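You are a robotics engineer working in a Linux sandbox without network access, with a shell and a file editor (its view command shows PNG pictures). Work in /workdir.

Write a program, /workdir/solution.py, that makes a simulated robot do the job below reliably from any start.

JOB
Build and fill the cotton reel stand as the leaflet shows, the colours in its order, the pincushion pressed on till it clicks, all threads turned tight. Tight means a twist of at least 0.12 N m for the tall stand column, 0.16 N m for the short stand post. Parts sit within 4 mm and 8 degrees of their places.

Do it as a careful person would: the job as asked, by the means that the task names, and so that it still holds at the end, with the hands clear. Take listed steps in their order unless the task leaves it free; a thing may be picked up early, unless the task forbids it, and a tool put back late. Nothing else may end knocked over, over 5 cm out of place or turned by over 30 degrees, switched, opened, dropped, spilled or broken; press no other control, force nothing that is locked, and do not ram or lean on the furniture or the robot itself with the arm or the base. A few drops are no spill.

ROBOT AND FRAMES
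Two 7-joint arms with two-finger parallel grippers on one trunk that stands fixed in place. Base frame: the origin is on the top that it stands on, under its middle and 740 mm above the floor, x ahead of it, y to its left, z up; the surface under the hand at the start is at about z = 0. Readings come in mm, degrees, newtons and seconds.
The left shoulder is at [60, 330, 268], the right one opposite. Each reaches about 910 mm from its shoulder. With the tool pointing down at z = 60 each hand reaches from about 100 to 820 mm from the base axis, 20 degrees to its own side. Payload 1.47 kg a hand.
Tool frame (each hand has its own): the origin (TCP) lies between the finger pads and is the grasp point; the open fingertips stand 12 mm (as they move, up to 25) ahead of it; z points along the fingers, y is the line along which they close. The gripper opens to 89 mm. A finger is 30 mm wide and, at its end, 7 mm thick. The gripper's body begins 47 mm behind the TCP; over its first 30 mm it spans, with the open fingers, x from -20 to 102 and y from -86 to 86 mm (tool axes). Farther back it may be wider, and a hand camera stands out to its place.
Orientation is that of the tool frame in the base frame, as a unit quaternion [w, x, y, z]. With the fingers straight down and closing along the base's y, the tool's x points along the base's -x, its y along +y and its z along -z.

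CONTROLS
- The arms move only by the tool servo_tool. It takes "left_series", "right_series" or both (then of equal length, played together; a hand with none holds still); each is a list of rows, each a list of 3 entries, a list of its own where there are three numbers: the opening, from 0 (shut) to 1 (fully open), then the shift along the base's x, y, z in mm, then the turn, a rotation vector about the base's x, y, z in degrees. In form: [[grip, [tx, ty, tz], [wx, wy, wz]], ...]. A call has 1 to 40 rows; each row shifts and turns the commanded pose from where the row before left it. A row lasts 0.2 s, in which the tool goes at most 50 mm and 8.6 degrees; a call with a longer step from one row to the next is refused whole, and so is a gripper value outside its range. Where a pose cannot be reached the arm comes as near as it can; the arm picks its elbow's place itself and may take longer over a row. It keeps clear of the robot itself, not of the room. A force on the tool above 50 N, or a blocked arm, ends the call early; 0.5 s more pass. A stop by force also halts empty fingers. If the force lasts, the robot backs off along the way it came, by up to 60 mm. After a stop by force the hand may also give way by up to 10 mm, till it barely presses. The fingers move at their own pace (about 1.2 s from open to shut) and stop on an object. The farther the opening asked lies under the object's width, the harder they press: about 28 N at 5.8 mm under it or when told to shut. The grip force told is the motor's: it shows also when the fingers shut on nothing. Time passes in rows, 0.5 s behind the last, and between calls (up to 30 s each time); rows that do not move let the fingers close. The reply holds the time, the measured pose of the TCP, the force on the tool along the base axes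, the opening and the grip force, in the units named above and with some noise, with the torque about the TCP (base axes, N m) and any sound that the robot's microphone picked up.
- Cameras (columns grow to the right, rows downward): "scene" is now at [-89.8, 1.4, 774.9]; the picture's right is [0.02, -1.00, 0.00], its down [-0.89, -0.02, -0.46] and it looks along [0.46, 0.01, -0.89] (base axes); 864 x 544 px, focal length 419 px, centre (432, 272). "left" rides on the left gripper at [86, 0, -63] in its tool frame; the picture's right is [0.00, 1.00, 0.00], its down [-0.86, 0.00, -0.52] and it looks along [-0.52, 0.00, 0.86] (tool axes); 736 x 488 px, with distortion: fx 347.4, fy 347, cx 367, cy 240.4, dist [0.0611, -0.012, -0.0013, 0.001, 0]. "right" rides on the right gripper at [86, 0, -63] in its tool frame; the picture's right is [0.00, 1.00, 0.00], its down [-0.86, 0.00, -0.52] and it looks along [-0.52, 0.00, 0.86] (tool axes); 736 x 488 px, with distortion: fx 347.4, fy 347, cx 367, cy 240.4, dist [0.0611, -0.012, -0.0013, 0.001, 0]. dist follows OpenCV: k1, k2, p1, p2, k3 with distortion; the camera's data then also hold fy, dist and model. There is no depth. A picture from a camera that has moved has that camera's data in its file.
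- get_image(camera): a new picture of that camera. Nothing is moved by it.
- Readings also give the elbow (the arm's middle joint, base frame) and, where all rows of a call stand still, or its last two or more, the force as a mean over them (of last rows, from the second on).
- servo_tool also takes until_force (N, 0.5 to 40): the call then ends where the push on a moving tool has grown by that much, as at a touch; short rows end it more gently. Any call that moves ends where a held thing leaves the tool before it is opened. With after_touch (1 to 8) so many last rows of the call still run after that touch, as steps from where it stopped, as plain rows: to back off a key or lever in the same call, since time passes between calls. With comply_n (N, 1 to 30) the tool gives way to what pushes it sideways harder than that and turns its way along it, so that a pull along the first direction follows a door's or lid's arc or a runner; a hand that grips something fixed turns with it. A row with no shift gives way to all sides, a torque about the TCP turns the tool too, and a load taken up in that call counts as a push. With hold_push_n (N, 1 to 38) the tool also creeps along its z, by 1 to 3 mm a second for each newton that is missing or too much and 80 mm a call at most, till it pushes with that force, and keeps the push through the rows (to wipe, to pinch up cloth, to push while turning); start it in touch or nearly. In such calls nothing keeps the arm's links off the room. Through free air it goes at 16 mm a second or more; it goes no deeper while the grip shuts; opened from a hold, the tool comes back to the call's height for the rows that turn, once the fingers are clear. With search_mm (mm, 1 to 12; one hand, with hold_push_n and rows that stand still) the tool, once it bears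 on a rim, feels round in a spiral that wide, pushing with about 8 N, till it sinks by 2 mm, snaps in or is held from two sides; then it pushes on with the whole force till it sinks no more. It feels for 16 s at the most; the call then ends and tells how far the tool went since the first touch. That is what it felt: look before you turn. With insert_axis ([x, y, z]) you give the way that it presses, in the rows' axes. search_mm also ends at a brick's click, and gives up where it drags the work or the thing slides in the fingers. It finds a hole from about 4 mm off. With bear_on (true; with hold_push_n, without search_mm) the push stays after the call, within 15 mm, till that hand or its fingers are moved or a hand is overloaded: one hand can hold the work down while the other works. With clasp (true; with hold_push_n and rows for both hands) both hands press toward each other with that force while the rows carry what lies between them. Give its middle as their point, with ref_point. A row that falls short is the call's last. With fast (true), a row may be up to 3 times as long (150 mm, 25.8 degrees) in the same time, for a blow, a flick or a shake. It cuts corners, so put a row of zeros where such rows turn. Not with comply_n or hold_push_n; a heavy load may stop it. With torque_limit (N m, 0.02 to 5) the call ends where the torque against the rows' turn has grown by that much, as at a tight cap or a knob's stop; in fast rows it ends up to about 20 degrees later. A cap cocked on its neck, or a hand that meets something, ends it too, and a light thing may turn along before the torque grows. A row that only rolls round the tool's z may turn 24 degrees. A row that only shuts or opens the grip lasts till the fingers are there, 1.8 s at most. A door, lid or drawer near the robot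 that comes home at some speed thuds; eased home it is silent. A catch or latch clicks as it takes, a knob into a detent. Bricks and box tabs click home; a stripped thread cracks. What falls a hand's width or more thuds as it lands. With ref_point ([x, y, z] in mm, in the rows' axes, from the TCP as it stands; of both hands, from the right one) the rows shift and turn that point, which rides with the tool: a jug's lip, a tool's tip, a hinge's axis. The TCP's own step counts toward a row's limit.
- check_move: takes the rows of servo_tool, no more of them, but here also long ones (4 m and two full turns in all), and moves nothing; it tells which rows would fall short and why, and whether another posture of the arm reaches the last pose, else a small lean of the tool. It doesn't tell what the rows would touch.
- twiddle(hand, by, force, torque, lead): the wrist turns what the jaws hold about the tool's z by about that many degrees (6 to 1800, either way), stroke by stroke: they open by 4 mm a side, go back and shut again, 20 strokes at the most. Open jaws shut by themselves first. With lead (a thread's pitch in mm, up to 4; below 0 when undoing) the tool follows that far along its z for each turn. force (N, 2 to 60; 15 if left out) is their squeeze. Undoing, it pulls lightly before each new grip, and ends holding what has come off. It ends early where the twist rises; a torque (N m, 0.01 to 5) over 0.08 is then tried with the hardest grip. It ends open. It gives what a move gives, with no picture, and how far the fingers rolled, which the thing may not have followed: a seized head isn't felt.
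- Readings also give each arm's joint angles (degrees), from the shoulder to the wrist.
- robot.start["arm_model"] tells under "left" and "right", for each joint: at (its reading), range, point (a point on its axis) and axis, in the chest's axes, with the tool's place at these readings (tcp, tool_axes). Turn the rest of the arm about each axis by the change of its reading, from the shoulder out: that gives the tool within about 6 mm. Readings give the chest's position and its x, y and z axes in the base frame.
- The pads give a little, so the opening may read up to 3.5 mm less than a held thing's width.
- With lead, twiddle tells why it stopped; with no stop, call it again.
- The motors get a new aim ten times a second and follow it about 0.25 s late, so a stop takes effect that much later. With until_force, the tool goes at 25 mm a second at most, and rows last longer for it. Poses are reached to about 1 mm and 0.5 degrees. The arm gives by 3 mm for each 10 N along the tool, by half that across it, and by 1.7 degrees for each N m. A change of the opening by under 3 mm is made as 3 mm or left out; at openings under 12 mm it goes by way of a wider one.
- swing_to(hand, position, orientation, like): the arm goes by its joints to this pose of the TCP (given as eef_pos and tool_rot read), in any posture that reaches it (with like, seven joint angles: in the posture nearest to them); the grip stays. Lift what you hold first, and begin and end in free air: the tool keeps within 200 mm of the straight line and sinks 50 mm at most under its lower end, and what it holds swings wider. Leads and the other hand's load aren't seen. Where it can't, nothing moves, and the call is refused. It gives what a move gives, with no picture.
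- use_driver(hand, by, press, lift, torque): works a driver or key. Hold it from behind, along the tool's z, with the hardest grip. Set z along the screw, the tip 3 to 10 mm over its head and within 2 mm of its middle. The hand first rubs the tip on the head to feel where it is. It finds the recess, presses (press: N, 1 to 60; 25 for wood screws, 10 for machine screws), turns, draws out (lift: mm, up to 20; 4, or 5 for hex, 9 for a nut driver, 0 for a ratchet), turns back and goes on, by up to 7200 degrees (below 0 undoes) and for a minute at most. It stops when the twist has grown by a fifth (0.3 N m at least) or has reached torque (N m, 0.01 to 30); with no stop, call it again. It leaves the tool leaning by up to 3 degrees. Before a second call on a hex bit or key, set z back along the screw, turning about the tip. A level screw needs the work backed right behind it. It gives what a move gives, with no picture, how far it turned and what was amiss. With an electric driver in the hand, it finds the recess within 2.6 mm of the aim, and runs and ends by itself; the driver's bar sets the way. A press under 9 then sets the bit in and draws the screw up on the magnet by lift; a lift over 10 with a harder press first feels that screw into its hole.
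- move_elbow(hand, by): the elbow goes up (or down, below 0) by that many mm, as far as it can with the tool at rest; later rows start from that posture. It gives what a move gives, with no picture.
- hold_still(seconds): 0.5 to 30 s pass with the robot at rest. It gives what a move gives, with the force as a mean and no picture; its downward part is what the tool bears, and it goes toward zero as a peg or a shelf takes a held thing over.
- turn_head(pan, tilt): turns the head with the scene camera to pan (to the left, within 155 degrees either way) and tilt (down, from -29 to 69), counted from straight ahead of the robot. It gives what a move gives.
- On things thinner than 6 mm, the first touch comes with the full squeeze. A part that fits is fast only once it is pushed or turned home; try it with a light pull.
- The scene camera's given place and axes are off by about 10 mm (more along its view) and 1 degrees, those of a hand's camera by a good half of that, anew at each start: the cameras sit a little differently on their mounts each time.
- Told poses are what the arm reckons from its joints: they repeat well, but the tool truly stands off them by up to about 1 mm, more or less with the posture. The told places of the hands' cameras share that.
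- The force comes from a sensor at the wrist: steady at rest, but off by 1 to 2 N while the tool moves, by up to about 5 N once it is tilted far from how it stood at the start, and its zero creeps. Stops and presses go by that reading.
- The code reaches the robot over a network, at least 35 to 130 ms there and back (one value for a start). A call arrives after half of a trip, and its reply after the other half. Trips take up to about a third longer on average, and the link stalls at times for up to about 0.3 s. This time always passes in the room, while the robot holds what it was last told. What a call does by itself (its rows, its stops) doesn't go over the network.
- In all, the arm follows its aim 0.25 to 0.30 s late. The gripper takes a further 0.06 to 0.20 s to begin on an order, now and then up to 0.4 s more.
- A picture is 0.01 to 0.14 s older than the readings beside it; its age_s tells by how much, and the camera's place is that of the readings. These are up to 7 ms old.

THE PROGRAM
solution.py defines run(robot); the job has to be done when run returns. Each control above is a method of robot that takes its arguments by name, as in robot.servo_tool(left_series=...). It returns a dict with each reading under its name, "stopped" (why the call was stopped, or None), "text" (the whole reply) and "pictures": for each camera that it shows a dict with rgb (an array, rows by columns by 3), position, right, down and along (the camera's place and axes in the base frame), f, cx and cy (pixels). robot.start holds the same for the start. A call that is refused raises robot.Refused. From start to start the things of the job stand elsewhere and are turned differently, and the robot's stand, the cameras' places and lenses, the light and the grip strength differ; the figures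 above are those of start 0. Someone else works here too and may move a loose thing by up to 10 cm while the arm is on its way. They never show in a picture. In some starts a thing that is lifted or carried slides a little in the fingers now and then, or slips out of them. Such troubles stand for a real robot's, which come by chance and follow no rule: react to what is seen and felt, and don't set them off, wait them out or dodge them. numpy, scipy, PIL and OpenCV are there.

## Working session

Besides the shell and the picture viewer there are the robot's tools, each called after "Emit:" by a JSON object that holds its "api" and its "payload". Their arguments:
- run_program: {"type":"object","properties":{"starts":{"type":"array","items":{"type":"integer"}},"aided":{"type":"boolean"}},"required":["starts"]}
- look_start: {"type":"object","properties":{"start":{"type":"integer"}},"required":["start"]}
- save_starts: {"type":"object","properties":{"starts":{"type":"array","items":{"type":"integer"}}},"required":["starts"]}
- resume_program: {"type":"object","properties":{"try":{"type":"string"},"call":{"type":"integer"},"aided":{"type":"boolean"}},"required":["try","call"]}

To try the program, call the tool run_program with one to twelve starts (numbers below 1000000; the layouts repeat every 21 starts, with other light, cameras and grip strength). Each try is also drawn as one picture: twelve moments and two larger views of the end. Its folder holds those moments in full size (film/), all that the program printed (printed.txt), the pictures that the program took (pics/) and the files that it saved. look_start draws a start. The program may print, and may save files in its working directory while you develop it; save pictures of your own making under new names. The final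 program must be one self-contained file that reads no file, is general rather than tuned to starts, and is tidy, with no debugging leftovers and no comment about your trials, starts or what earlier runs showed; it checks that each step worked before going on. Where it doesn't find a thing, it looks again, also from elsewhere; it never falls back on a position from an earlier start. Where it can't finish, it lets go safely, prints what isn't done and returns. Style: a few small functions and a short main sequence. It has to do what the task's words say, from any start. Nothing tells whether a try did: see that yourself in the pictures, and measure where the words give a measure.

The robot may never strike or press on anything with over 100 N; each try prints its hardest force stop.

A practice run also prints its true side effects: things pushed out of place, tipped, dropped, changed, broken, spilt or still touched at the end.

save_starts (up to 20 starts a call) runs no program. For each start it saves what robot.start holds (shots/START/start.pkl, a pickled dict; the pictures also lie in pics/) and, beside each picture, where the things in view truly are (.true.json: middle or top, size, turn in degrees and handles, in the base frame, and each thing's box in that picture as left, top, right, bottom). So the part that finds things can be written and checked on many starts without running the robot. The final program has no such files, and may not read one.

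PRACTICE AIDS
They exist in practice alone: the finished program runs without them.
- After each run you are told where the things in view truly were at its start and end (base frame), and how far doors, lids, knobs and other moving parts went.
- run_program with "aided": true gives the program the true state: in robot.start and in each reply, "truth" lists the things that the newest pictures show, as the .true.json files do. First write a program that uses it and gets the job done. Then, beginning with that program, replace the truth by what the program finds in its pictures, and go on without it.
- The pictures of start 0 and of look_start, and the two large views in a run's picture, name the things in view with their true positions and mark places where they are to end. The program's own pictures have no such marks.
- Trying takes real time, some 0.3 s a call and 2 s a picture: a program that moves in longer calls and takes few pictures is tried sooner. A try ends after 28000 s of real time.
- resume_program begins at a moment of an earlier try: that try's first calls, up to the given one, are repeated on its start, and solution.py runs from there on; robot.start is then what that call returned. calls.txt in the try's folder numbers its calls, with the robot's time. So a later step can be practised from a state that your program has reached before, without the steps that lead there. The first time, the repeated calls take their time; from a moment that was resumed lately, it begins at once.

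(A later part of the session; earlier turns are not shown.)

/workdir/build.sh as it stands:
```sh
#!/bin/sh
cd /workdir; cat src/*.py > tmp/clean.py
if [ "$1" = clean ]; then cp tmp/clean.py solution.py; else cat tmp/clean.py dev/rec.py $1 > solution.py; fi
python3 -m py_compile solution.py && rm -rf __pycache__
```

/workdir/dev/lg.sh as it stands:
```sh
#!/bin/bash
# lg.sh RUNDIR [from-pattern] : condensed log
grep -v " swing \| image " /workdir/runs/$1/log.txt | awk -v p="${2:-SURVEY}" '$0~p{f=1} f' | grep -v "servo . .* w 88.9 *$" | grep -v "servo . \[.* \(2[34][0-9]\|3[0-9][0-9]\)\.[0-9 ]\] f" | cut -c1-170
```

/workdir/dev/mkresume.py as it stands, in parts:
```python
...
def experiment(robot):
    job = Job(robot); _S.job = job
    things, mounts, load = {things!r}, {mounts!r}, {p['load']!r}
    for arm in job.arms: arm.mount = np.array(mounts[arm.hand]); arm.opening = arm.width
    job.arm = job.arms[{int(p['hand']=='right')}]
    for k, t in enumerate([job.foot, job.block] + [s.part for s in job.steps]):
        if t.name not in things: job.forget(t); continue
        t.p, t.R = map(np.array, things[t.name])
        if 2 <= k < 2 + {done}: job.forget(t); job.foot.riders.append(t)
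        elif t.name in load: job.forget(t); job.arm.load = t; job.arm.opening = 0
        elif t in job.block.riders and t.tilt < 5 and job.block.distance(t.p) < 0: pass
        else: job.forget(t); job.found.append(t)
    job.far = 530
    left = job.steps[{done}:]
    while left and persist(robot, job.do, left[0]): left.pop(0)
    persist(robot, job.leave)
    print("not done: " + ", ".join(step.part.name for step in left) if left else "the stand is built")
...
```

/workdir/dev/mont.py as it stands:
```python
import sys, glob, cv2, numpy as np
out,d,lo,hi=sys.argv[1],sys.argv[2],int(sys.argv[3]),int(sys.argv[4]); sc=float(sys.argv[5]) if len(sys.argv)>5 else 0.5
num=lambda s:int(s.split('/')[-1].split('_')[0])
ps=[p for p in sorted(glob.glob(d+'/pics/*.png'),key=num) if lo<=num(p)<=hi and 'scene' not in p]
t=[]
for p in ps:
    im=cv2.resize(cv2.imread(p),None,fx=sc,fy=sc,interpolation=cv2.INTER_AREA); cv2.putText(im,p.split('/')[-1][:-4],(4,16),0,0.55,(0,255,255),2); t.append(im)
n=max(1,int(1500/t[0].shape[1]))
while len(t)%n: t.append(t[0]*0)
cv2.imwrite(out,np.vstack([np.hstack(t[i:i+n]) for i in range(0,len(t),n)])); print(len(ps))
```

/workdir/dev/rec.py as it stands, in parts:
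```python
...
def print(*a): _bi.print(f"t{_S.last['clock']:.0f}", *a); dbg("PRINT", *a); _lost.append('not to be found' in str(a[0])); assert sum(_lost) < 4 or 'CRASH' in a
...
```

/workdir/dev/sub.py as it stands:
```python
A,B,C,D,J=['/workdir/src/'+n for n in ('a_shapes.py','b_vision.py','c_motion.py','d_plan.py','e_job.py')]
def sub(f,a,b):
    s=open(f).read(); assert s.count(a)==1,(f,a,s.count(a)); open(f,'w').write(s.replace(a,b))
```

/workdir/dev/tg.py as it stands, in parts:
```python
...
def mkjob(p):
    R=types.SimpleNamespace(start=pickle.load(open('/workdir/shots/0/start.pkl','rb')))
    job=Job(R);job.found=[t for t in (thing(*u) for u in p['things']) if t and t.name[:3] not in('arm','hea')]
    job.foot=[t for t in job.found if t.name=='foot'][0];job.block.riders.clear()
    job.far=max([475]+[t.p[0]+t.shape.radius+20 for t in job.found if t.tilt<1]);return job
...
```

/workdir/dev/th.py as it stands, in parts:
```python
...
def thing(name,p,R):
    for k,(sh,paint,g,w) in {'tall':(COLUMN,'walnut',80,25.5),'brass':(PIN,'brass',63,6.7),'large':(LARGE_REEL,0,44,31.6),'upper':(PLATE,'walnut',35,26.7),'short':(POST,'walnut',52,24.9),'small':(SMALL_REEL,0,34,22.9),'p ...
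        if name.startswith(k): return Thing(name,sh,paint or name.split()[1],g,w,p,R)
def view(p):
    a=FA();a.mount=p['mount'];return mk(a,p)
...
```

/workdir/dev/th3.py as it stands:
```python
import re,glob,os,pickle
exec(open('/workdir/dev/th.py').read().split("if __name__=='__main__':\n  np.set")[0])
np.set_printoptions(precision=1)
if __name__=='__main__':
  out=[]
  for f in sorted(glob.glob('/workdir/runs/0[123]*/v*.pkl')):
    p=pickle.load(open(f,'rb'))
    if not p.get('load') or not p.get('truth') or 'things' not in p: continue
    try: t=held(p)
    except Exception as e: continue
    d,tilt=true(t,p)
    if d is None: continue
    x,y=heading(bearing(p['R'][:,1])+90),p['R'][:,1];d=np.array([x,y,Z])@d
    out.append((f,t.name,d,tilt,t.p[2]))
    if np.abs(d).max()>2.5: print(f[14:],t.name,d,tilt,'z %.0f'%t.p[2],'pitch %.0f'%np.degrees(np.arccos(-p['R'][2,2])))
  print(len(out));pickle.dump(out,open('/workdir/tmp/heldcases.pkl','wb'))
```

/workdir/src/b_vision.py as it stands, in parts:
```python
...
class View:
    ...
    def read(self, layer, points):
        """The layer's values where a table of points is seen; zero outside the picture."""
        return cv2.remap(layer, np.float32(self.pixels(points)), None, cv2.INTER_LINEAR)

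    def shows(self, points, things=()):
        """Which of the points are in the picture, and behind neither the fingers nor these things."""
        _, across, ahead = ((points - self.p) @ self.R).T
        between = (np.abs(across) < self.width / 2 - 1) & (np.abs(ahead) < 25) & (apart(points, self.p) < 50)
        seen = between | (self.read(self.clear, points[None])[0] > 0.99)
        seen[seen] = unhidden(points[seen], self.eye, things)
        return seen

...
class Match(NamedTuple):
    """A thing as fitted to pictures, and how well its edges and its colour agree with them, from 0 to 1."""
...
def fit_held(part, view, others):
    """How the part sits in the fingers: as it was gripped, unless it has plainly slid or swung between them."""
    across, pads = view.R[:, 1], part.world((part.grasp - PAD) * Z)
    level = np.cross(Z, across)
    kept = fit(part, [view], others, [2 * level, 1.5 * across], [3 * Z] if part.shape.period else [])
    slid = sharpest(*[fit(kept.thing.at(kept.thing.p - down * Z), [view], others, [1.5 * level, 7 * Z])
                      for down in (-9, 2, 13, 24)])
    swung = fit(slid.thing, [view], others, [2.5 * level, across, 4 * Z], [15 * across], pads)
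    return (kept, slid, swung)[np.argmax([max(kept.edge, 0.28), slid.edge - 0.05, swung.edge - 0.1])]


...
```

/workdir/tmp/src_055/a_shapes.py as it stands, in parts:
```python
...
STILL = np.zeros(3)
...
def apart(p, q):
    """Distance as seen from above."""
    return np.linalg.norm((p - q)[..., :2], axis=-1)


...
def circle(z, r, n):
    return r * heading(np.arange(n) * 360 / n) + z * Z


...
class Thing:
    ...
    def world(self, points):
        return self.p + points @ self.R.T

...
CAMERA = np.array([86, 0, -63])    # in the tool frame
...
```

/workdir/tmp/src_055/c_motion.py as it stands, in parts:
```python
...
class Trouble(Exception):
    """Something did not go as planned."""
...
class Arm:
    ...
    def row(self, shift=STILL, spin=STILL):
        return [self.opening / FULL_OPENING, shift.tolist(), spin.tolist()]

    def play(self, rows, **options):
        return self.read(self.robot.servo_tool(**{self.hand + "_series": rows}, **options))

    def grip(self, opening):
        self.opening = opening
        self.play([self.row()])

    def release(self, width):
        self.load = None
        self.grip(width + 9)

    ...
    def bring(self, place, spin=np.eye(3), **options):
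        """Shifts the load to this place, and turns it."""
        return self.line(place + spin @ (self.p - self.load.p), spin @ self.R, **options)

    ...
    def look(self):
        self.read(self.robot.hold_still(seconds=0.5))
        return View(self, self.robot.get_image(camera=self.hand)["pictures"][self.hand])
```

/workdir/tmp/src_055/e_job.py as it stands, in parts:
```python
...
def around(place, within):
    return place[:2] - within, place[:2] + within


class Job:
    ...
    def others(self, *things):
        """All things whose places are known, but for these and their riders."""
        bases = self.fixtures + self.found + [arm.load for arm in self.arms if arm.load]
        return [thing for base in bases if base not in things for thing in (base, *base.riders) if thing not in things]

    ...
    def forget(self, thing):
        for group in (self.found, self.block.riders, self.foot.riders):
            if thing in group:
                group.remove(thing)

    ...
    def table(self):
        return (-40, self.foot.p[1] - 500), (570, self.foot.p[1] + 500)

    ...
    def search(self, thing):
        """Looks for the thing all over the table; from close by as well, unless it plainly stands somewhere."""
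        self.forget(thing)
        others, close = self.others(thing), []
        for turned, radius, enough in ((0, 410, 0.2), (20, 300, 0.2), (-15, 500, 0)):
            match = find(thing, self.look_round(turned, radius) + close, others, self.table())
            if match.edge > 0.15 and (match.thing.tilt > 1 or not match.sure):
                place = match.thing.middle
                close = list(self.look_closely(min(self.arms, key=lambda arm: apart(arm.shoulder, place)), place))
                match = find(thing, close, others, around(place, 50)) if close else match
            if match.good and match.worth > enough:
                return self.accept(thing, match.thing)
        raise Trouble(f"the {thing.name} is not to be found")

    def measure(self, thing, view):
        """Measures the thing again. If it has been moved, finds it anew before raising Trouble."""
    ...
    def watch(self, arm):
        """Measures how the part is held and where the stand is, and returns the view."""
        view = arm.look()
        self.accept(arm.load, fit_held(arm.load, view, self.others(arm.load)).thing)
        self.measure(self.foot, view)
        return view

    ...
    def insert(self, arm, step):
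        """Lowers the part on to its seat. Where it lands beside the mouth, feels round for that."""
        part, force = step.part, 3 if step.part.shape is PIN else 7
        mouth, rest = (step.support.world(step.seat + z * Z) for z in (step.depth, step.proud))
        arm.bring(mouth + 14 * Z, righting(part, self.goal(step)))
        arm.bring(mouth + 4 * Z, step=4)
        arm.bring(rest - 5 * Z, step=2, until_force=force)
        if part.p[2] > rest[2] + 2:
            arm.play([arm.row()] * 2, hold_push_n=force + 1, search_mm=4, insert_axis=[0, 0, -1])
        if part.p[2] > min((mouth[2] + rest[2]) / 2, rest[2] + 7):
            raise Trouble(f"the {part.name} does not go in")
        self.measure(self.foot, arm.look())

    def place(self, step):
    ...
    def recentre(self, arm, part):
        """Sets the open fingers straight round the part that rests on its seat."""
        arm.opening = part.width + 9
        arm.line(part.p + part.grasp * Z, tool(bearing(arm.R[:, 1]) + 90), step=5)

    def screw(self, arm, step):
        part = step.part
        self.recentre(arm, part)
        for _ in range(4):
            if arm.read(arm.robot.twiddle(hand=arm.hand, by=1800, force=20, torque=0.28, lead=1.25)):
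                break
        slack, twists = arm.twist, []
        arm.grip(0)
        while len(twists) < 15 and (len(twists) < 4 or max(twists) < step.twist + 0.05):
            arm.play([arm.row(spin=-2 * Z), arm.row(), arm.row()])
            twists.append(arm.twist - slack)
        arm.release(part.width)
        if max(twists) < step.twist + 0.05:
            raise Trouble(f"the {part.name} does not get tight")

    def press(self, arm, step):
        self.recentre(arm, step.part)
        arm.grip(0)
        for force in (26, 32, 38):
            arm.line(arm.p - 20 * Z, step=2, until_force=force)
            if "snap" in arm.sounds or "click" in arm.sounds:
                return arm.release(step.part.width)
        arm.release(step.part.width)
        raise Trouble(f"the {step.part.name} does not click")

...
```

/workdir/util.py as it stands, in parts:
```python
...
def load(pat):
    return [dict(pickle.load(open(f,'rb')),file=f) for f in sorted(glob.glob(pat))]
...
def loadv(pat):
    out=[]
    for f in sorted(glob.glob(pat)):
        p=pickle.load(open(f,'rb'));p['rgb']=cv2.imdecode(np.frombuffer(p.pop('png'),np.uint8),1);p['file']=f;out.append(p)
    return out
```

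```bash
cd /workdir && cat > tmp/ed.py <<'E'
exec(open('/workdir/dev/sub.py').read())
sub(B,'''unless it has plainly slid or swung between them."""
''','''unless it has plainly slid or swung between them."""
    if not view.shows(part.world(circle(0, part.shape.radius, 12)), others).any():
        return Match(part)    # with its underside hidden there is no telling
''')
sub(J,'''        arm.bring(mouth + 4 * Z, step=4)
        arm.bring(rest - 5 * Z, step=2, until_force=force)
        if part.p[2] > rest[2] + 2:
            arm.play([arm.row()] * 2, hold_push_n=force + 1, search_mm=4, insert_axis=[0, 0, -1])
        if part.p[2] > min((mouth[2] + rest[2]) / 2, rest[2] + 7):
            raise Trouble(f"the {part.name} does not go in")
        self.measure(self.foot, arm.look())
''','''        arm.bring(mouth + 4 * Z, step=4, until_force=7) or arm.bring(rest - 5 * Z, step=2, until_force=force)
        self.watch(arm)
        if part.p[2] > rest[2] + 2:
            arm.play([arm.row()] * 2, hold_push_n=force + 1, search_mm=4, insert_axis=[0, 0, -1])
            self.watch(arm)
        if part.p[2] > min((mouth[2] + rest[2]) / 2, rest[2] + 7):
            raise Trouble(f"the {part.name} does not go in")
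''')
sub(J,'''    def screw(self, arm, step):
''','''    def take_hold(self, arm, part):
        arm.grip(0)
        if abs(arm.width - part.width) > 3:
            arm.release(max(arm.width, part.width))
            self.forget(part)
            raise Trouble(f"the {part.name} is not on its seat")

    def screw(self, arm, step):
''')
sub(J,'''        slack, twists = arm.twist, []
        arm.grip(0)
''','''        slack, twists = arm.twist, []
        self.take_hold(arm, part)
''')
sub(J,'''        self.recentre(arm, step.part)
        arm.grip(0)
''','''        self.recentre(arm, step.part)
        self.take_hold(arm, step.part)
''')
sub(J,'''all over the table; from close by as well, unless it plainly stands somewhere."""''','''all over the table, and makes sure of it from close by."""''')
sub(J,"if match.edge > 0.15 and (match.thing.tilt > 1 or not match.sure):","if match.edge > 0.15:")
E
python3 tmp/ed.py; cat > dev/tc.py <<'E'
import json
exec(open('/workdir/dev/tg.py').read().split("if __name__=='__main__':\n    d,n,name")[0])
AX=FA().axes
def rawview(d,name,w,mounts):
    j=json.load(open(f'{d}/pics/{name}.json'));rgb=cv2.imread(f'{d}/pics/{name}.png')[...,::-1]
    A=np.array([j[k] for k in('right','down','along')]).T;R=Rotation.from_matrix(A@AX.T).as_matrix()
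    j.update(rgb=rgb,R=R,p=np.array(j['position'])-R@CAMERA,w=w,file=name,mount=mounts[name.split('_')[1]]);return view(j)
def lastof(d):
    fs=sorted(glob.glob(d+'/v*.pkl'));return {h:pickle.load(open([f for f in fs if f[-5]==h[0]][-1],'rb'))['mount'] for h in('left','right')},pickle.load(open(fs[-1],'rb'))
if __name__=='__main__':
    mounts,p=lastof('/workdir/runs/056_start97');job=mkjob(p);t=thing('pincushion',STILL,np.eye(3));O=job.others(t);d='/workdir/runs/055_start97'
    for names,w,reg in ((('698_left','701_left','704_left','709_right','712_right','716_right'),(45,56),job.table()),(('721_right','724_right'),(56,56),around(np.array([464,-279]),50)),(('724_right',),(56,56),around(np.array([464,-279]),50))):
        V=[rawview(d,n,w['right' in n],mounts) for n in names]
        for f in detect,detect_fallen:
            t0=time.time();m=f(t,V,O,reg);print(f.__name__,m.thing.middle,'tilt %.0f e%.2f c%.2f'%(m.thing.tilt,m.edge,m.colour),'%.1fs'%(time.time()-t0))
E
python3 dev/tc.py; python3 dev/mont.py tmp/m.png runs/054_start92 248 300 0.5
```

```text
detect [ 463.9 -277.    18.5] tilt 0 e0.39 c0.47 1.2s
detect_fallen [ 464.7 -279.4   20.8] tilt 90 e0.39 c0.26 25.8s
detect [ 464.9 -280.4   18.5] tilt 0 e0.26 c0.56 0.2s
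detect_fallen [ 465.3 -279.    20.8] tilt 90 e0.48 c0.32 2.1s
detect [ 465.8 -280.7   18.5] tilt 0 e0.22 c0.59 0.1s
detect_fallen [ 465.4 -278.9   20.8] tilt 90 e0.52 c0.34 2.4s
9
```

```bash
cd /workdir && cat > dev/tstand.py <<'E'
"""standing parts: does the fallen model ever win, from far or from close?"""
import re,multiprocessing as mp
exec(open('/workdir/dev/tg.py').read().split("if __name__=='__main__':\n    d,n,name")[0])
def one(d):
    L=open(d+'/log.txt').read().split('\n');end=[i for i,l in enumerate(L) if l.startswith('FETCH')][0]
    ims=[f'{d}/v{int(m[1]):04d}_{m[2]}.pkl' for l in L[:end] if (m:=re.match(r'   #(\d+) image (\w)',l))]
    after=sorted(glob.glob(d+'/v*.pkl'))[len(ims):]
    ps=[loadv(f)[0] for f in ims];ref=pickle.load(open(after[0],'rb'))
    mounts={h:next((pickle.load(open(f,'rb'))['mount'] for f in after if f[-5]==h[0]),None) for h in('left','right')}
    for p in ps: p['mount']=mounts[p['hand']]
    V=[view(p) for p in ps];job=mkjob(ref);out=[]
    for t in job.found[:]:
        if t.name not in('pincushion','short stand post','small white reel 1','large red reel'): continue
        O=job.others(t)
        for k,W in ('far',V[:6]),('close',V[6:13] if t.p[1]>job.foot.p[1] else V[13:]):
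            a,b=(f(t,W,O,around(t.p,50)) for f in(detect,detect_fallen));out.append((d[14:],t.name,k,a.edge,b.edge,apart(a.thing.p,t.p)))
    return out
if __name__=='__main__':
    with mp.Pool(2) as P: out=sum(P.map(one,sorted(glob.glob('/workdir/runs/05[36]_*')),1),[])
    for n in sorted({r[1] for r in out}):
        for k in 'far','close': print(n,k,' '.join(f"{r[3]*100:.0f}/{r[4]*100:.0f}"+'!'*int(r[5]>3) for r in out if r[1]==n and r[2]==k))
E
time python3 dev/tstand.py
```

```text
Still running in the background as job /tmp/bash_jobs.1000/a4617bc878a4 (pid 21768).
```

View /workdir/tmp/m.png

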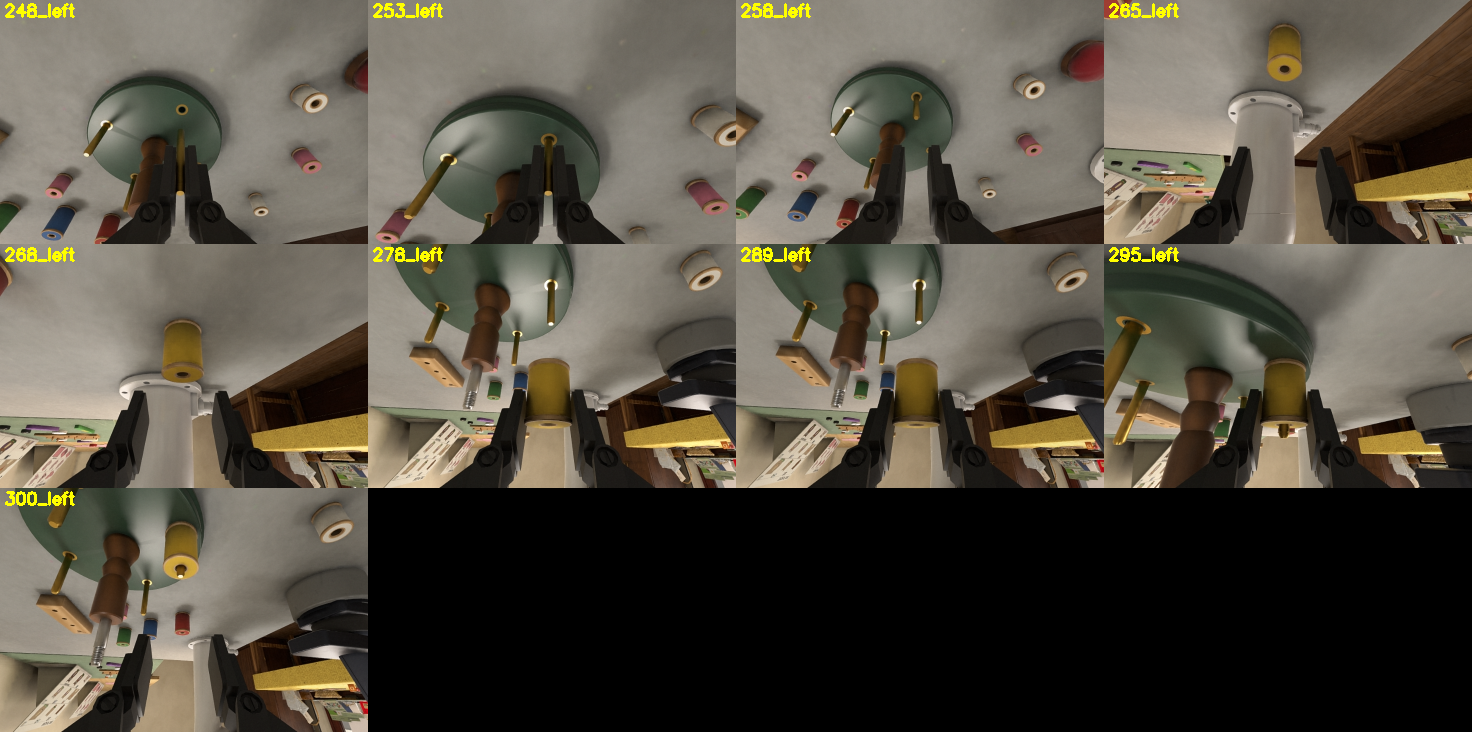

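```bash
cat /tmp/bash_jobs.1000/a4617bc878a4/stdout /tmp/bash_jobs.1000/a4617bc878a4/stderr
```

```text
large red reel far 57/14 62/16 65/36 62/21 63/27 60/25 63/19 62/23 61/26 62/21
large red reel close 62/37 62/16 58/41 64/26 61/21 62/22 61/26 64/36 65/23 63/22
pincushion far 55/24 59/32 55/28 56/41 59/44 55/29 60/34 59/28 50/27 56/29
pincushion close 52/37 57/45 58/43 56/32 60/33 55/39 56/41 57/35 51/40 57/38
short stand post far 49/17 53/18 51/11 54/21 53/15 52/22 54/20 53/18 46/17 44/24
short stand post close 69/59 50/26 59/26 56/29 54/12 50/21 51/34 50/17 54/16 53/37
small white reel 1 far 53/23 53/14 59/22 51/19 58/17 52/19 56/22 56/16 49/17 51/18
small white reel 1 close 55/19 56/20 55/18 58/20 52/16 52/17 55/21 50/19 51/22 52/16

real	10m22.101s
user	19m8.848s
sys	0m13.495s
```

```bash
cd /workdir && grep -n get_image runs/055_start97/calls.txt | wc -l; python3 - <<'E'
import glob
L=[l.split() for l in open('/workdir/runs/055_start97/calls.txt')]
ims=[l[0] for l in L if l[-1]=='get_image'];num=lambda s:int(s.split('/')[-1].split('_')[0])
ps=sorted([num(p) for p in glob.glob('/workdir/runs/055_start97/pics/*.png') if num(p)>0])
k=ps.index(647);print(list(zip(ps,ims))[k-2:k+5]);n=int(ims[k-1]);print(L[n:n+14])
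E
python3 dev/mkresume.py 056_start97 570 15; ./build.sh tmp/res.py; grep -c pincushion tmp/res.py; sed -i 's/    job.far = 530/    job.far = 530; job.forget(job.steps[-1].part)/' tmp/res.py; ./build.sh tmp/res.py
```

```text
167
[(633, '588'), (636, '591'), (647, '601'), (650, '604'), (653, '607'), (656, '610'), (664, '618')]
[['592', '1051.3', 's', 'servo_tool'], ['593', '1052.2', 's', 'servo_tool'], ['594', '1054.2', 's', 'servo_tool'], ['595', '1055.6', 's', 'servo_tool'], ['596', '1057.5', 's', 'servo_tool'], ['597', '1059.1', 's', 'swing_to'], ['598', '1060.3', 's', 'servo_tool'], ['599', '1061.3', 's', 'servo_tool'], ['600', '1062.3', 's', 'hold_still'], ['601', '1062.4', 's', 'get_image'], ['602', '1065.7', 's', 'swing_to'], ['603', '1066.8', 's', 'hold_still'], ['604', '1066.8', 's', 'get_image'], ['605', '1072.2', 's', 'swing_to']]
1
```

Emit:
{"api": "save_starts", "payload": {"starts": [200,201,202,203,204,205,206,207,208,209,210,211,212,213,214,215,216,217,218,219]}}

```text
shots/200: start.pkl, pics/000_scene.true.json, pics/000_right.true.json, pics/000_left.true.json
shots/201: start.pkl, pics/000_scene.true.json, pics/000_right.true.json, pics/000_left.true.json
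shots/202: start.pkl, pics/000_scene.true.json, pics/000_right.true.json, pics/000_left.true.json
shots/203: start.pkl, pics/000_scene.true.json, pics/000_right.true.json, pics/000_left.true.json
shots/204: start.pkl, pics/000_scene.true.json, pics/000_right.true.json, pics/000_left.true.json
shots/205: start.pkl, pics/000_scene.true.json, pics/000_right.true.json, pics/000_left.true.json
shots/206: start.pkl, pics/000_scene.true.json, pics/000_right.true.json, pics/000_left.true.json
shots/207: start.pkl, pics/000_scene.true.json, pics/000_right.true.json, pics/000_left.true.json
shots/208: start.pkl, pics/000_scene.true.json, pics/000_right.true.json, pics/000_left.true.json
shots/209: start.pkl, pics/000_scene.true.json, pics/000_right.true.json, pics/000_left.true.json
shots/210: start.pkl, pics/000_scene.true.json, pics/000_right.true.json, pics/000_left.true.json
shots/211: start.pkl, pics/000_scene.true.json, pics/000_right.true.json, pics/000_left.true.json
shots/212: start.pkl, pics/000_scene.true.json, pics/000_right.true.json, pics/000_left.true.json
shots/213: start.pkl, pics/000_scene.true.json, pics/000_right.true.json, pics/000_left.true.json
shots/214: start.pkl, pics/000_scene.true.json, pics/000_right.true.json, pics/000_left.true.json
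shots/215: start.pkl, pics/000_scene.true.json, pics/000_right.true.json, pics/000_left.true.json
shots/216: start.pkl, pics/000_scene.true.json, pics/000_right.true.json, pics/000_left.true.json
shots/217: start.pkl, pics/000_scene.true.json, pics/000_right.true.json, pics/000_left.true.json
shots/218: start.pkl, pics/000_scene.true.json, pics/000_right.true.json, pics/000_left.true.json
shots/219: start.pkl, pics/000_scene.true.json, pics/000_right.true.json, pics/000_left.true.json
```

Emit:
{"api": "save_starts", "payload": {"starts": [220,221,222,223,224,225,226,227,228,229,230,231,232,233,234,235,236,237,238,239]}}

```text
shots/220: start.pkl, pics/000_scene.true.json, pics/000_right.true.json, pics/000_left.true.json
shots/221: start.pkl, pics/000_scene.true.json, pics/000_right.true.json, pics/000_left.true.json
shots/222: start.pkl, pics/000_scene.true.json, pics/000_right.true.json, pics/000_left.true.json
shots/223: start.pkl, pics/000_scene.true.json, pics/000_right.true.json, pics/000_left.true.json
shots/224: start.pkl, pics/000_scene.true.json, pics/000_right.true.json, pics/000_left.true.json
shots/225: start.pkl, pics/000_scene.true.json, pics/000_right.true.json, pics/000_left.true.json
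shots/226: start.pkl, pics/000_scene.true.json, pics/000_right.true.json, pics/000_left.true.json
shots/227: start.pkl, pics/000_scene.true.json, pics/000_right.true.json, pics/000_left.true.json
shots/228: start.pkl, pics/000_scene.true.json, pics/000_right.true.json, pics/000_left.true.json
shots/229: start.pkl, pics/000_scene.true.json, pics/000_right.true.json, pics/000_left.true.json
shots/230: start.pkl, pics/000_scene.true.json, pics/000_right.true.json, pics/000_left.true.json
shots/231: start.pkl, pics/000_scene.true.json, pics/000_right.true.json, pics/000_left.true.json
shots/232: start.pkl, pics/000_scene.true.json, pics/000_right.true.json, pics/000_left.true.json
shots/233: start.pkl, pics/000_scene.true.json, pics/000_right.true.json, pics/000_left.true.json
shots/234: start.pkl, pics/000_scene.true.json, pics/000_right.true.json, pics/000_left.true.json
shots/235: start.pkl, pics/000_scene.true.json, pics/000_right.true.json, pics/000_left.true.json
shots/236: start.pkl, pics/000_scene.true.json, pics/000_right.true.json, pics/000_left.true.json
shots/237: start.pkl, pics/000_scene.true.json, pics/000_right.true.json, pics/000_left.true.json
shots/238: start.pkl, pics/000_scene.true.json, pics/000_right.true.json, pics/000_left.true.json
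shots/239: start.pkl, pics/000_scene.true.json, pics/000_right.true.json, pics/000_left.true.json
```

Emit:
{"api": "resume_program", "payload": {"try": "runs/055_start97", "call": 610, "aided": true}}

```text
start 97: the program ran to its end; ended at 2178 s after 521 calls; force stops 0; side effects: none; picture: runs/059_start97/film.png
truly, at the start (base frame, mm): iron stand foot middle [280.0, -31.0, 16.0], turned -94.0 degrees; brass reel pin middle [346.0, 276.0, 37.0], turned 93.0 degrees; brass reel pin middle [348.0, 242.0, 37.0], turned 93.0 degrees; brass reel pin middle [350.0, 208.0, 37.0], turned 93.0 degrees; brass reel pin middle [352.0, 174.0, 37.0], turned 93.0 degrees; large cotton reel middle [271.0, 317.0, 21.0], turned 53.0 degrees; large cotton reel middle [128.0, 188.0, 21.0], turned -94.0 degrees; large cotton reel middle [109.0, -31.0, 21.0], turned -64.0 degrees; large cotton reel middle [228.0, 154.0, 21.0], turned -71.0 degrees; upper tier plate middle [447.0, -5.0, 21.0], turned 66.0 degrees; small cotton reel middle [168.0, 137.0, 14.0], turned 31.0 degrees; small cotton reel middle [413.0, -369.0, 14.0], turned -72.0 degrees; small cotton reel middle [378.0, -251.0, 14.0], turned 165.0 degrees; short stand post middle [289.0, -299.0, 31.0], turned -36.0 degrees; pincushion middle [287.0, -225.0, 18.0], turned -103.0 degrees; pin block middle [349.0, 225.0, 11.0], turned -87.0 degrees
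truly, at the end (base frame, mm): iron stand foot middle [280.0, -32.0, 16.0], turned -94.0 degrees; brass reel pin middle [328.0, 11.0, 38.0], turned 58.0 degrees; brass reel pin middle [238.0, 17.0, 38.0], turned 86.0 degrees; brass reel pin middle [232.0, -74.0, 38.0], turned 46.0 degrees; large cotton reel middle [322.0, -79.0, 41.0], turned -19.0 degrees; large cotton reel middle [329.0, 10.0, 41.0], turned -44.0 degrees; large cotton reel middle [238.0, 16.0, 41.0], turned -157.0 degrees; large cotton reel middle [232.0, -73.0, 41.0], turned -75.0 degrees; upper tier plate middle [280.0, -31.0, 126.0], turned 88.0 degrees; small cotton reel middle [257.0, -8.0, 127.0], turned 69.0 degrees; small cotton reel middle [255.0, -54.0, 127.0], turned -17.0 degrees; small cotton reel middle [303.0, -55.0, 127.0], turned -105.0 degrees; small cotton reel middle [304.0, -8.0, 127.0], turned -154.0 degrees; tall stand column middle [280.0, -32.0, 81.0], turned 85.0 degrees; short stand post middle [280.0, -32.0, 162.0], turned -34.0 degrees; pincushion middle [-38.0, -801.0, 19.0], turned 45.0 degrees
t1583 the foot is not to be found
t1715 the pincushion slipped out of the fingers
t1852 the pincushion is not to be found
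t2015 the pincushion is not to be found
t2178 the pincushion is not to be found
t2178 CRASH AssertionError() 1235
```

```bash
cd /workdir && python3 - <<'E'
import cv2,numpy as np
t=[]
for s in range(200,240):
    im=cv2.resize(cv2.imread(f'shots/{s}/pics/000_scene.png')[40:480,130:760],None,fx=.38,fy=.38,interpolation=cv2.INTER_AREA);cv2.putText(im,str(s),(3,16),0,.6,(0,255,255),2);t.append(im)
cv2.imwrite('tmp/m.png',np.vstack([np.hstack(t[i:i+8]) for i in range(0,40,8)]))
E
```

```text
(no output)
```

View /workdir/tmp/m.png

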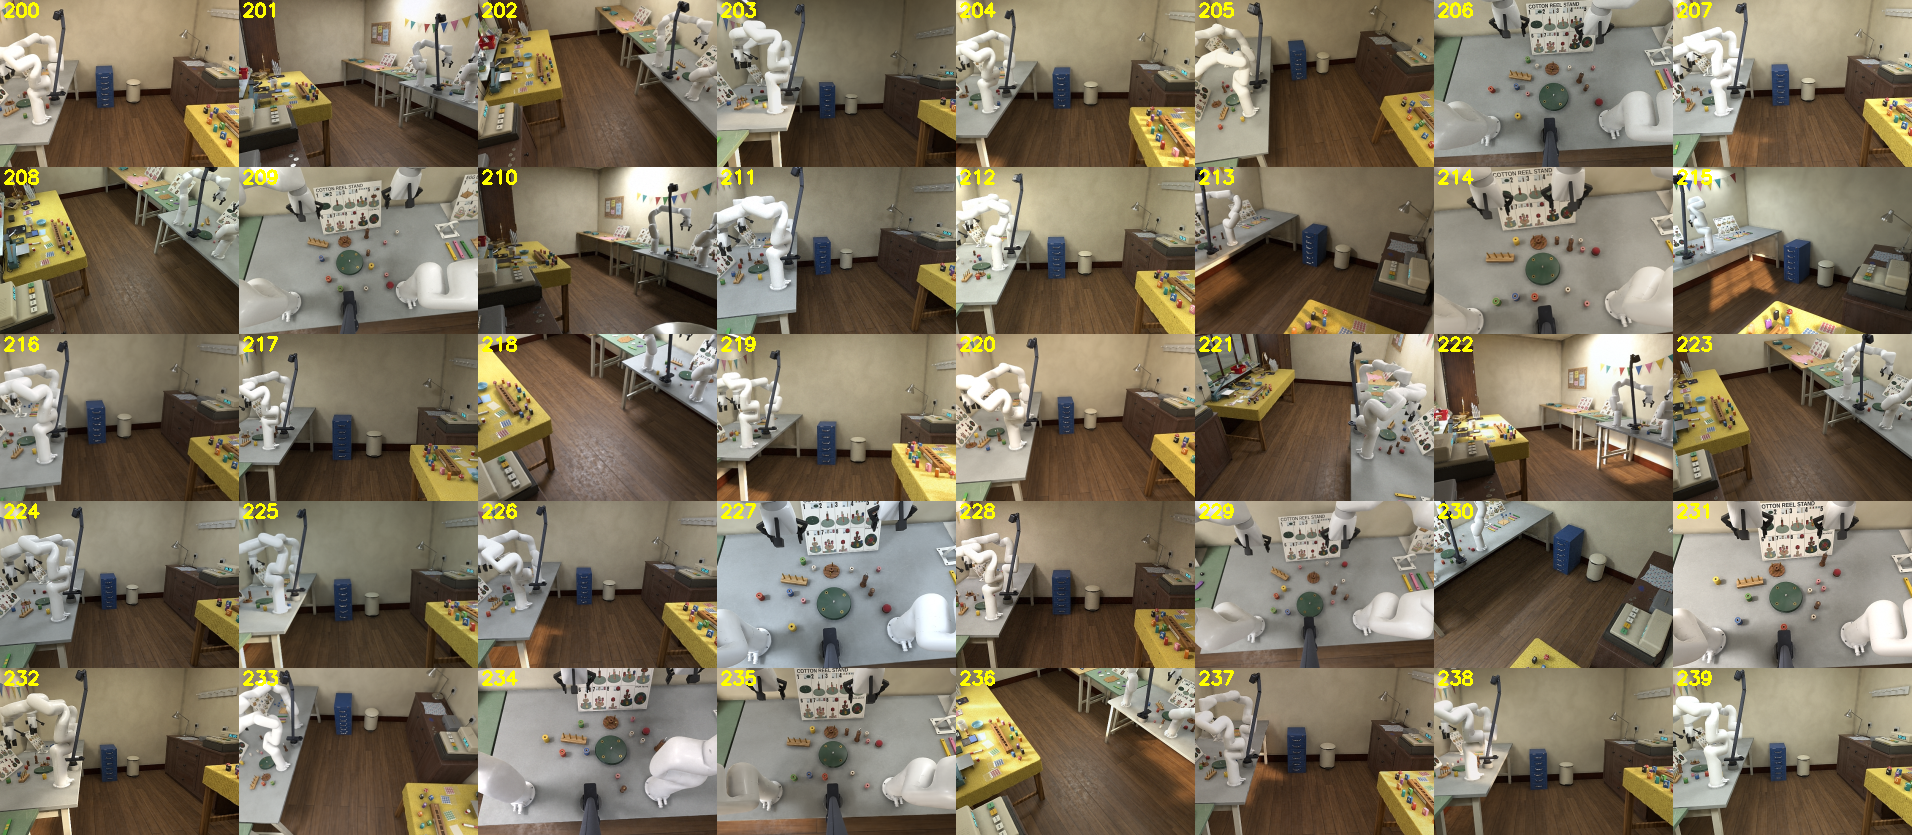

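```bash
cd /workdir; dev/lg.sh 059_start97 "FETCH" | head -64
```

```text
FETCH t1081 pincushion pincushion
SEARCH t1081 pincushion
   detect pincushion [ 462.8 -277.     0. ] e0.39 c0.48 true-est [ 1.2 -2.   2.5] tilt 89
   fallen pincushion [ 463.4 -279.5   20.8] tilt 90 dir 66 e0.40 c0.26 true-est [0.6 0.5 0.2] tilt 89 ddir -0
   detect pincushion [ 463. -281.    0.] e0.36 c0.43 true-est [1.  2.  2.5] tilt 89
   fallen pincushion [ 463.7 -279.9   20.8] tilt 90 dir 66 e0.38 c0.24 true-est [0.3 0.9 0.2] tilt 89 ddir 0
   detect pincushion [ 463.  -280.9    0. ] e0.36 c0.43 true-est [1.  1.9 2.5] tilt 89
   fallen pincushion [ 463.7 -279.9   20.8] tilt 90 dir 66 e0.38 c0.24 true-est [0.3 0.9 0.2] tilt 89 ddir 0
   detect pincushion [ 462.9 -281.     0. ] e0.36 c0.43 true-est [1.1 2.  2.5] tilt 89
   fallen pincushion [ 463.7 -280.    20.8] tilt 90 dir 66 e0.39 c0.24 true-est [0.3 1.  0.2] tilt 89 ddir -0
   detect pincushion [ 462.8 -280.8    0. ] e0.36 c0.44 true-est [1.2 1.8 2.5] tilt 89
   fallen pincushion [ 463.7 -280.    20.8] tilt 90 dir 66 e0.39 c0.24 true-est [0.3 1.  0.2] tilt 89 ddir -0
   detect pincushion [ 462.9 -280.6    0. ] e0.36 c0.45 true-est [1.1 1.6 2.5] tilt 89
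   fallen pincushion [ 463.  -280.    20.8] tilt 90 dir 68 e0.38 c0.23 true-est [1.  1.  0.2] tilt 89 ddir -2
HOVER t1340 pincushion pincushion
   grip right cost 15.0 180 -45 tilt 90 dir 68 [ 463.  -280.    20.8]
   #142 t1342 servo r [ 476.6 -246.8  130. ] f [ 1.4  0.1 -1.7] tz -0.16 w 55.6    
   fit pincushion 2+1 d [-0.1  0.4  0. ] [ 0.   0.  -0.7] e0.41 c0.18 true-est [0.9 0.7 0.2] tilt 89 ddir -1
   #145 t1345 servo r [ 469.1 -266.6   69.3] f [ 1.3  0.4 -2. ] tz -0.15 w 55.6    
   fit pincushion 2+1 d [-0.5 -1.   0. ] [ 0.  0. -2.] e0.36 c0.25 true-est [0.8 1.9 0.2] tilt 89 ddir 1
   #148 t1348 servo r [ 463.9 -280.2   42.6] f [ 1.4  0.4 -1.7] tz -0.16 w 55.6 5    
   #149 t1351 servo r [ 464.  -278.9   28.6] f [ 1.5  0.5 -1.9] tz -0.15 w 55.6 3    
   #150 t1353 servo r [ 463.9 -278.8   28.7] f [ 1.5  0.4 -1.8] tz -0.18 w 42.0    
   #151 t1354 servo r [ 463.4 -278.8   58.6] f [ 1.5  0.1 -2.4] tz -0.17 w 42.0    
AIM t1354 right pincushion
   #152 t1357 servo r [ 463.9 -278.9  298.9] f [ 3.  -0.1 -1.2] tz -0.02 w 42.0    
   #155 t1363 servo r [280.2 -23.9 272.4] f [ 1.3 -0.4 -2. ] tz -0.18 w 42.0    
   held pincushion [0.7 0.5 0. ] [0. 0. 0.] e0.35 true-est [-0.6  0.3  1.5] tilt 2 
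   fit foot 2+1 d [ 0.2 -1.2  0. ] [0.  0.  0.3] e0.37 c0.00 true-est [0.1 0.5 6. ] tilt 0 dyaw -1.3
   detect foot [279.7 -31.3   0. ] e0.00 c0.00 true-est [ 0.3 -0.7  6. ] tilt 0 dyaw -1.0
SEARCH t1364 foot
   detect foot [297.8 -19.    0. ] e0.10 c0.33 true-est [-17.8 -13.    6. ] tilt 0 dyaw 18.8
   detect foot [391.4  16.4   0. ] e0.14 c0.12 true-est [-111.4  -48.4    6. ] tilt 0 dyaw 35.6
   detect foot [280.4 -36.3   0. ] e0.20 c0.43 true-est [-0.4  4.3  6. ] tilt 0 dyaw -1.7
   detect foot [335.2  -2.    0. ] e0.05 c0.18 true-est [-55.2 -30.    6. ] tilt 0 dyaw 31.3
PRINT the foot is not to be found
AIM t1583 right pincushion
   #255 t1617 servo r [283.2 -24.2 272. ] f [ 1.5  0.8 -2.6] tz -0.13 w 41.6    
   held pincushion [-2.4 -3.4  6.8] [-9.4  6.1 -0. ] e0.44 true-est [2.8 6.3 0.8] tilt 14 SLID
   fit foot 2+1 d [ 0.  -0.8  0. ] [ 0.  0. -0.] e0.39 c0.00 true-est [0.3 0.1 6. ] tilt 0 dyaw -0.9
   detect foot [279.7 -31.3   0. ] e0.00 c0.00 true-est [ 0.3 -0.7  6. ] tilt 0 dyaw -1.0
SEARCH t1618 foot
   detect foot [298.2 -19.2   0. ] e0.10 c0.34 true-est [-18.2 -12.8   6. ] tilt 0 dyaw 18.8
SEEN_IN_PLACE t1692 right pincushion
   #288 t1695 servo r [ -64.3 -755.   410.9] f [ 3.1  0.7 -1.2] tz -0.03 w 0.0    
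   fit foot 2+1 d [0. 0. 0.] [0. 0. 0.] e0.00 c0.00 true-est [ 0.3 -0.7  6. ] tilt 0 dyaw -1.0
   fit pincushion 2+0 d [0. 0. 0.] [0. 0. 0.] e0.00 c0.00 true-est [-326.  -763.8 -184.2] tilt 160
   fit foot 2+1 d [ 0.  -0.6  0. ] [ 0.  0. -0.] e0.44 c0.52 true-est [ 0.2 -0.1  6. ] tilt 0 dyaw -0.9
   fit pincushion 2+0 d [-0.1  1.9  0. ] [0. 0. 0.] e0.08 c-0.00 
   fit foot 2+1 d [0.1 0.2 0. ] [ 0.  0. -0.] e0.46 c0.53 true-est [ 0.1 -0.4  6. ] tilt 0 dyaw -0.9
   fit pincushion 2+0 d [-0.1  0.5  0. ] [0. 0. 0.] e0.08 c-0.00 
   fit foot 2+1 d [0.3 0.1 0. ] [ 0.   0.  -0.3] e0.48 c0.54 true-est [-0.2 -0.4  6. ] tilt 0 dyaw -0.6
   fit pincushion 2+0 d [-0.5  0.2  0. ] [0. 0. 0.] e0.07 c-0.00 
PRINT the pincushion slipped out of the fingers
FETCH t1715 pincushion pincushion
SEARCH t1715 pincushion
   detect pincushion [183.2 -86.7   0. ] e0.10 c0.01 
   fallen pincushion [ 582.5 -172.    20.8] tilt 90 dir 147 e0.11 c0.25 
   detect pincushion [ -75.6 -753.1  307.5] e0.00 c0.00 
   fallen pincushion [221.4   8.8  20.8] tilt 90 dir 100 e0.06 c0.03 
   detect pincushion [187.7   7.5   0. ] e-0.01 c-0.01 
   fallen pincushion [242.   -4.7  40.8] tilt 90 dir -169 e0.11 c-0.05 
PRINT the pincushion is not to be found
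FETCH t1852 pincushion pincushion
```

```bash
cd /workdir && python3 - <<'E'
import re,glob,numpy as np,collections
ok=collections.defaultdict(list);bad=collections.defaultdict(list)
for f in sorted(glob.glob('runs/0[3-5]*/log.txt')):
    for l in open(f):
        m=re.match(r'   fit (.*?) (2\+[01]) d .* e(\S+) c(\S+) true-est \[(.*?)\] tilt (\d+)',l)
        if not m: continue
        e,c=float(m[3]),float(m[4]);d=np.array(m[5].split(),float);k=m[1].split()[0]
        if e==0: continue
        (ok if np.hypot(*d[:2])<3.5 else bad)[k].append((e,c,f[5:8]+'_'+f.split('start')[1].split('/')[0],round(np.hypot(*d[:2]))))
for k in ok:
    print(k,len(ok[k]),'in place, not good:',sorted((e,c) for e,c,*_ in ok[k] if not(e>.27 and c>.03))[:10])
    print('    off:',len(bad[k]),sorted(bad[k])[::-1][:9])
E
```

```text
brass 414 in place, not good: [(0.66, -0.01)]
    off: 8 [(0.77, 0.0, '050_58', 5), (0.52, 0.38, '033_23', 4), (0.5, 0.44, '033_23', 4), (0.41, 0.17, '050_58', 5), (0.33, 0.59, '050_58', 6), (0.33, -0.03, '050_58', 7), (0.29, 0.6, '050_58', 6), (0.01, 0.11, '050_58', 10)]
foot 2350 in place, not good: [(0.37, 0.0), (0.39, 0.0), (0.44, 0.0), (0.47, 0.0), (0.47, 0.0), (0.53, 0.01)]
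    off: 2 [(0.51, 0.51, '044_69', 4), (0.45, 0.48, '044_69', 4)]
tall 262 in place, not good: [(0.37, 0.0), (0.39, -0.04), (0.39, 0.0), (0.42, 0.0), (0.42, 0.0), (0.42, 0.0), (0.43, 0.0), (0.44, 0.0), (0.44, 0.0), (0.45, 0.0)]
    off: 4 [(0.06, 0.0, '040_51', 303), (0.02, -0.0, '040_51', 302), (0.02, -0.0, '040_51', 301), (0.01, -0.0, '040_51', 302)]
upper 322 in place, not good: []
    off: 8 [(0.11, -0.0, '053_86', 185), (0.05, 0.13, '053_90', 169), (0.05, 0.1, '053_90', 169), (0.04, 0.13, '053_90', 170), (0.03, 0.1, '053_86', 185), (0.02, 0.21, '053_90', 169), (0.02, 0.1, '053_86', 185), (0.02, 0.08, '053_86', 186)]
short 187 in place, not good: []
    off: 0 []
small 567 in place, not good: [(0.51, -0.02), (0.53, 0.02), (0.55, -0.02), (0.55, 0.0), (0.55, 0.01), (0.57, -0.05), (0.57, -0.04), (0.57, -0.0), (0.59, -0.06), (0.59, 0.01)]
    off: 8 [(0.03, 0.06, '050_58', 68), (0.02, 0.11, '042_59', 57), (0.02, 0.04, '040_51', 43), (0.02, 0.03, '040_51', 43), (0.02, 0.03, '040_51', 42), (0.02, 0.0, '040_51', 49), (0.02, 0.0, '033_44', 75), (0.01, 0.0, '033_52', 100)]
pin 72 in place, not good: []
    off: 0 []
large 595 in place, not good: []
    off: 23 [(0.31, 0.65, '042_67', 5), (0.1, 0.01, '042_67', 144), (0.1, 0.0, '044_70', 90), (0.1, 0.0, '042_67', 144), (0.09, 0.01, '042_67', 144), (0.09, 0.0, '047_81', 90), (0.09, 0.0, '047_81', 90), (0.09, 0.0, '045_70', 91), (0.09, -0.01, '047_81', 90)]
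pincushion 68 in place, not good: []
    off: 1 [(0.01, 0.0, '040_58', 74)]
```

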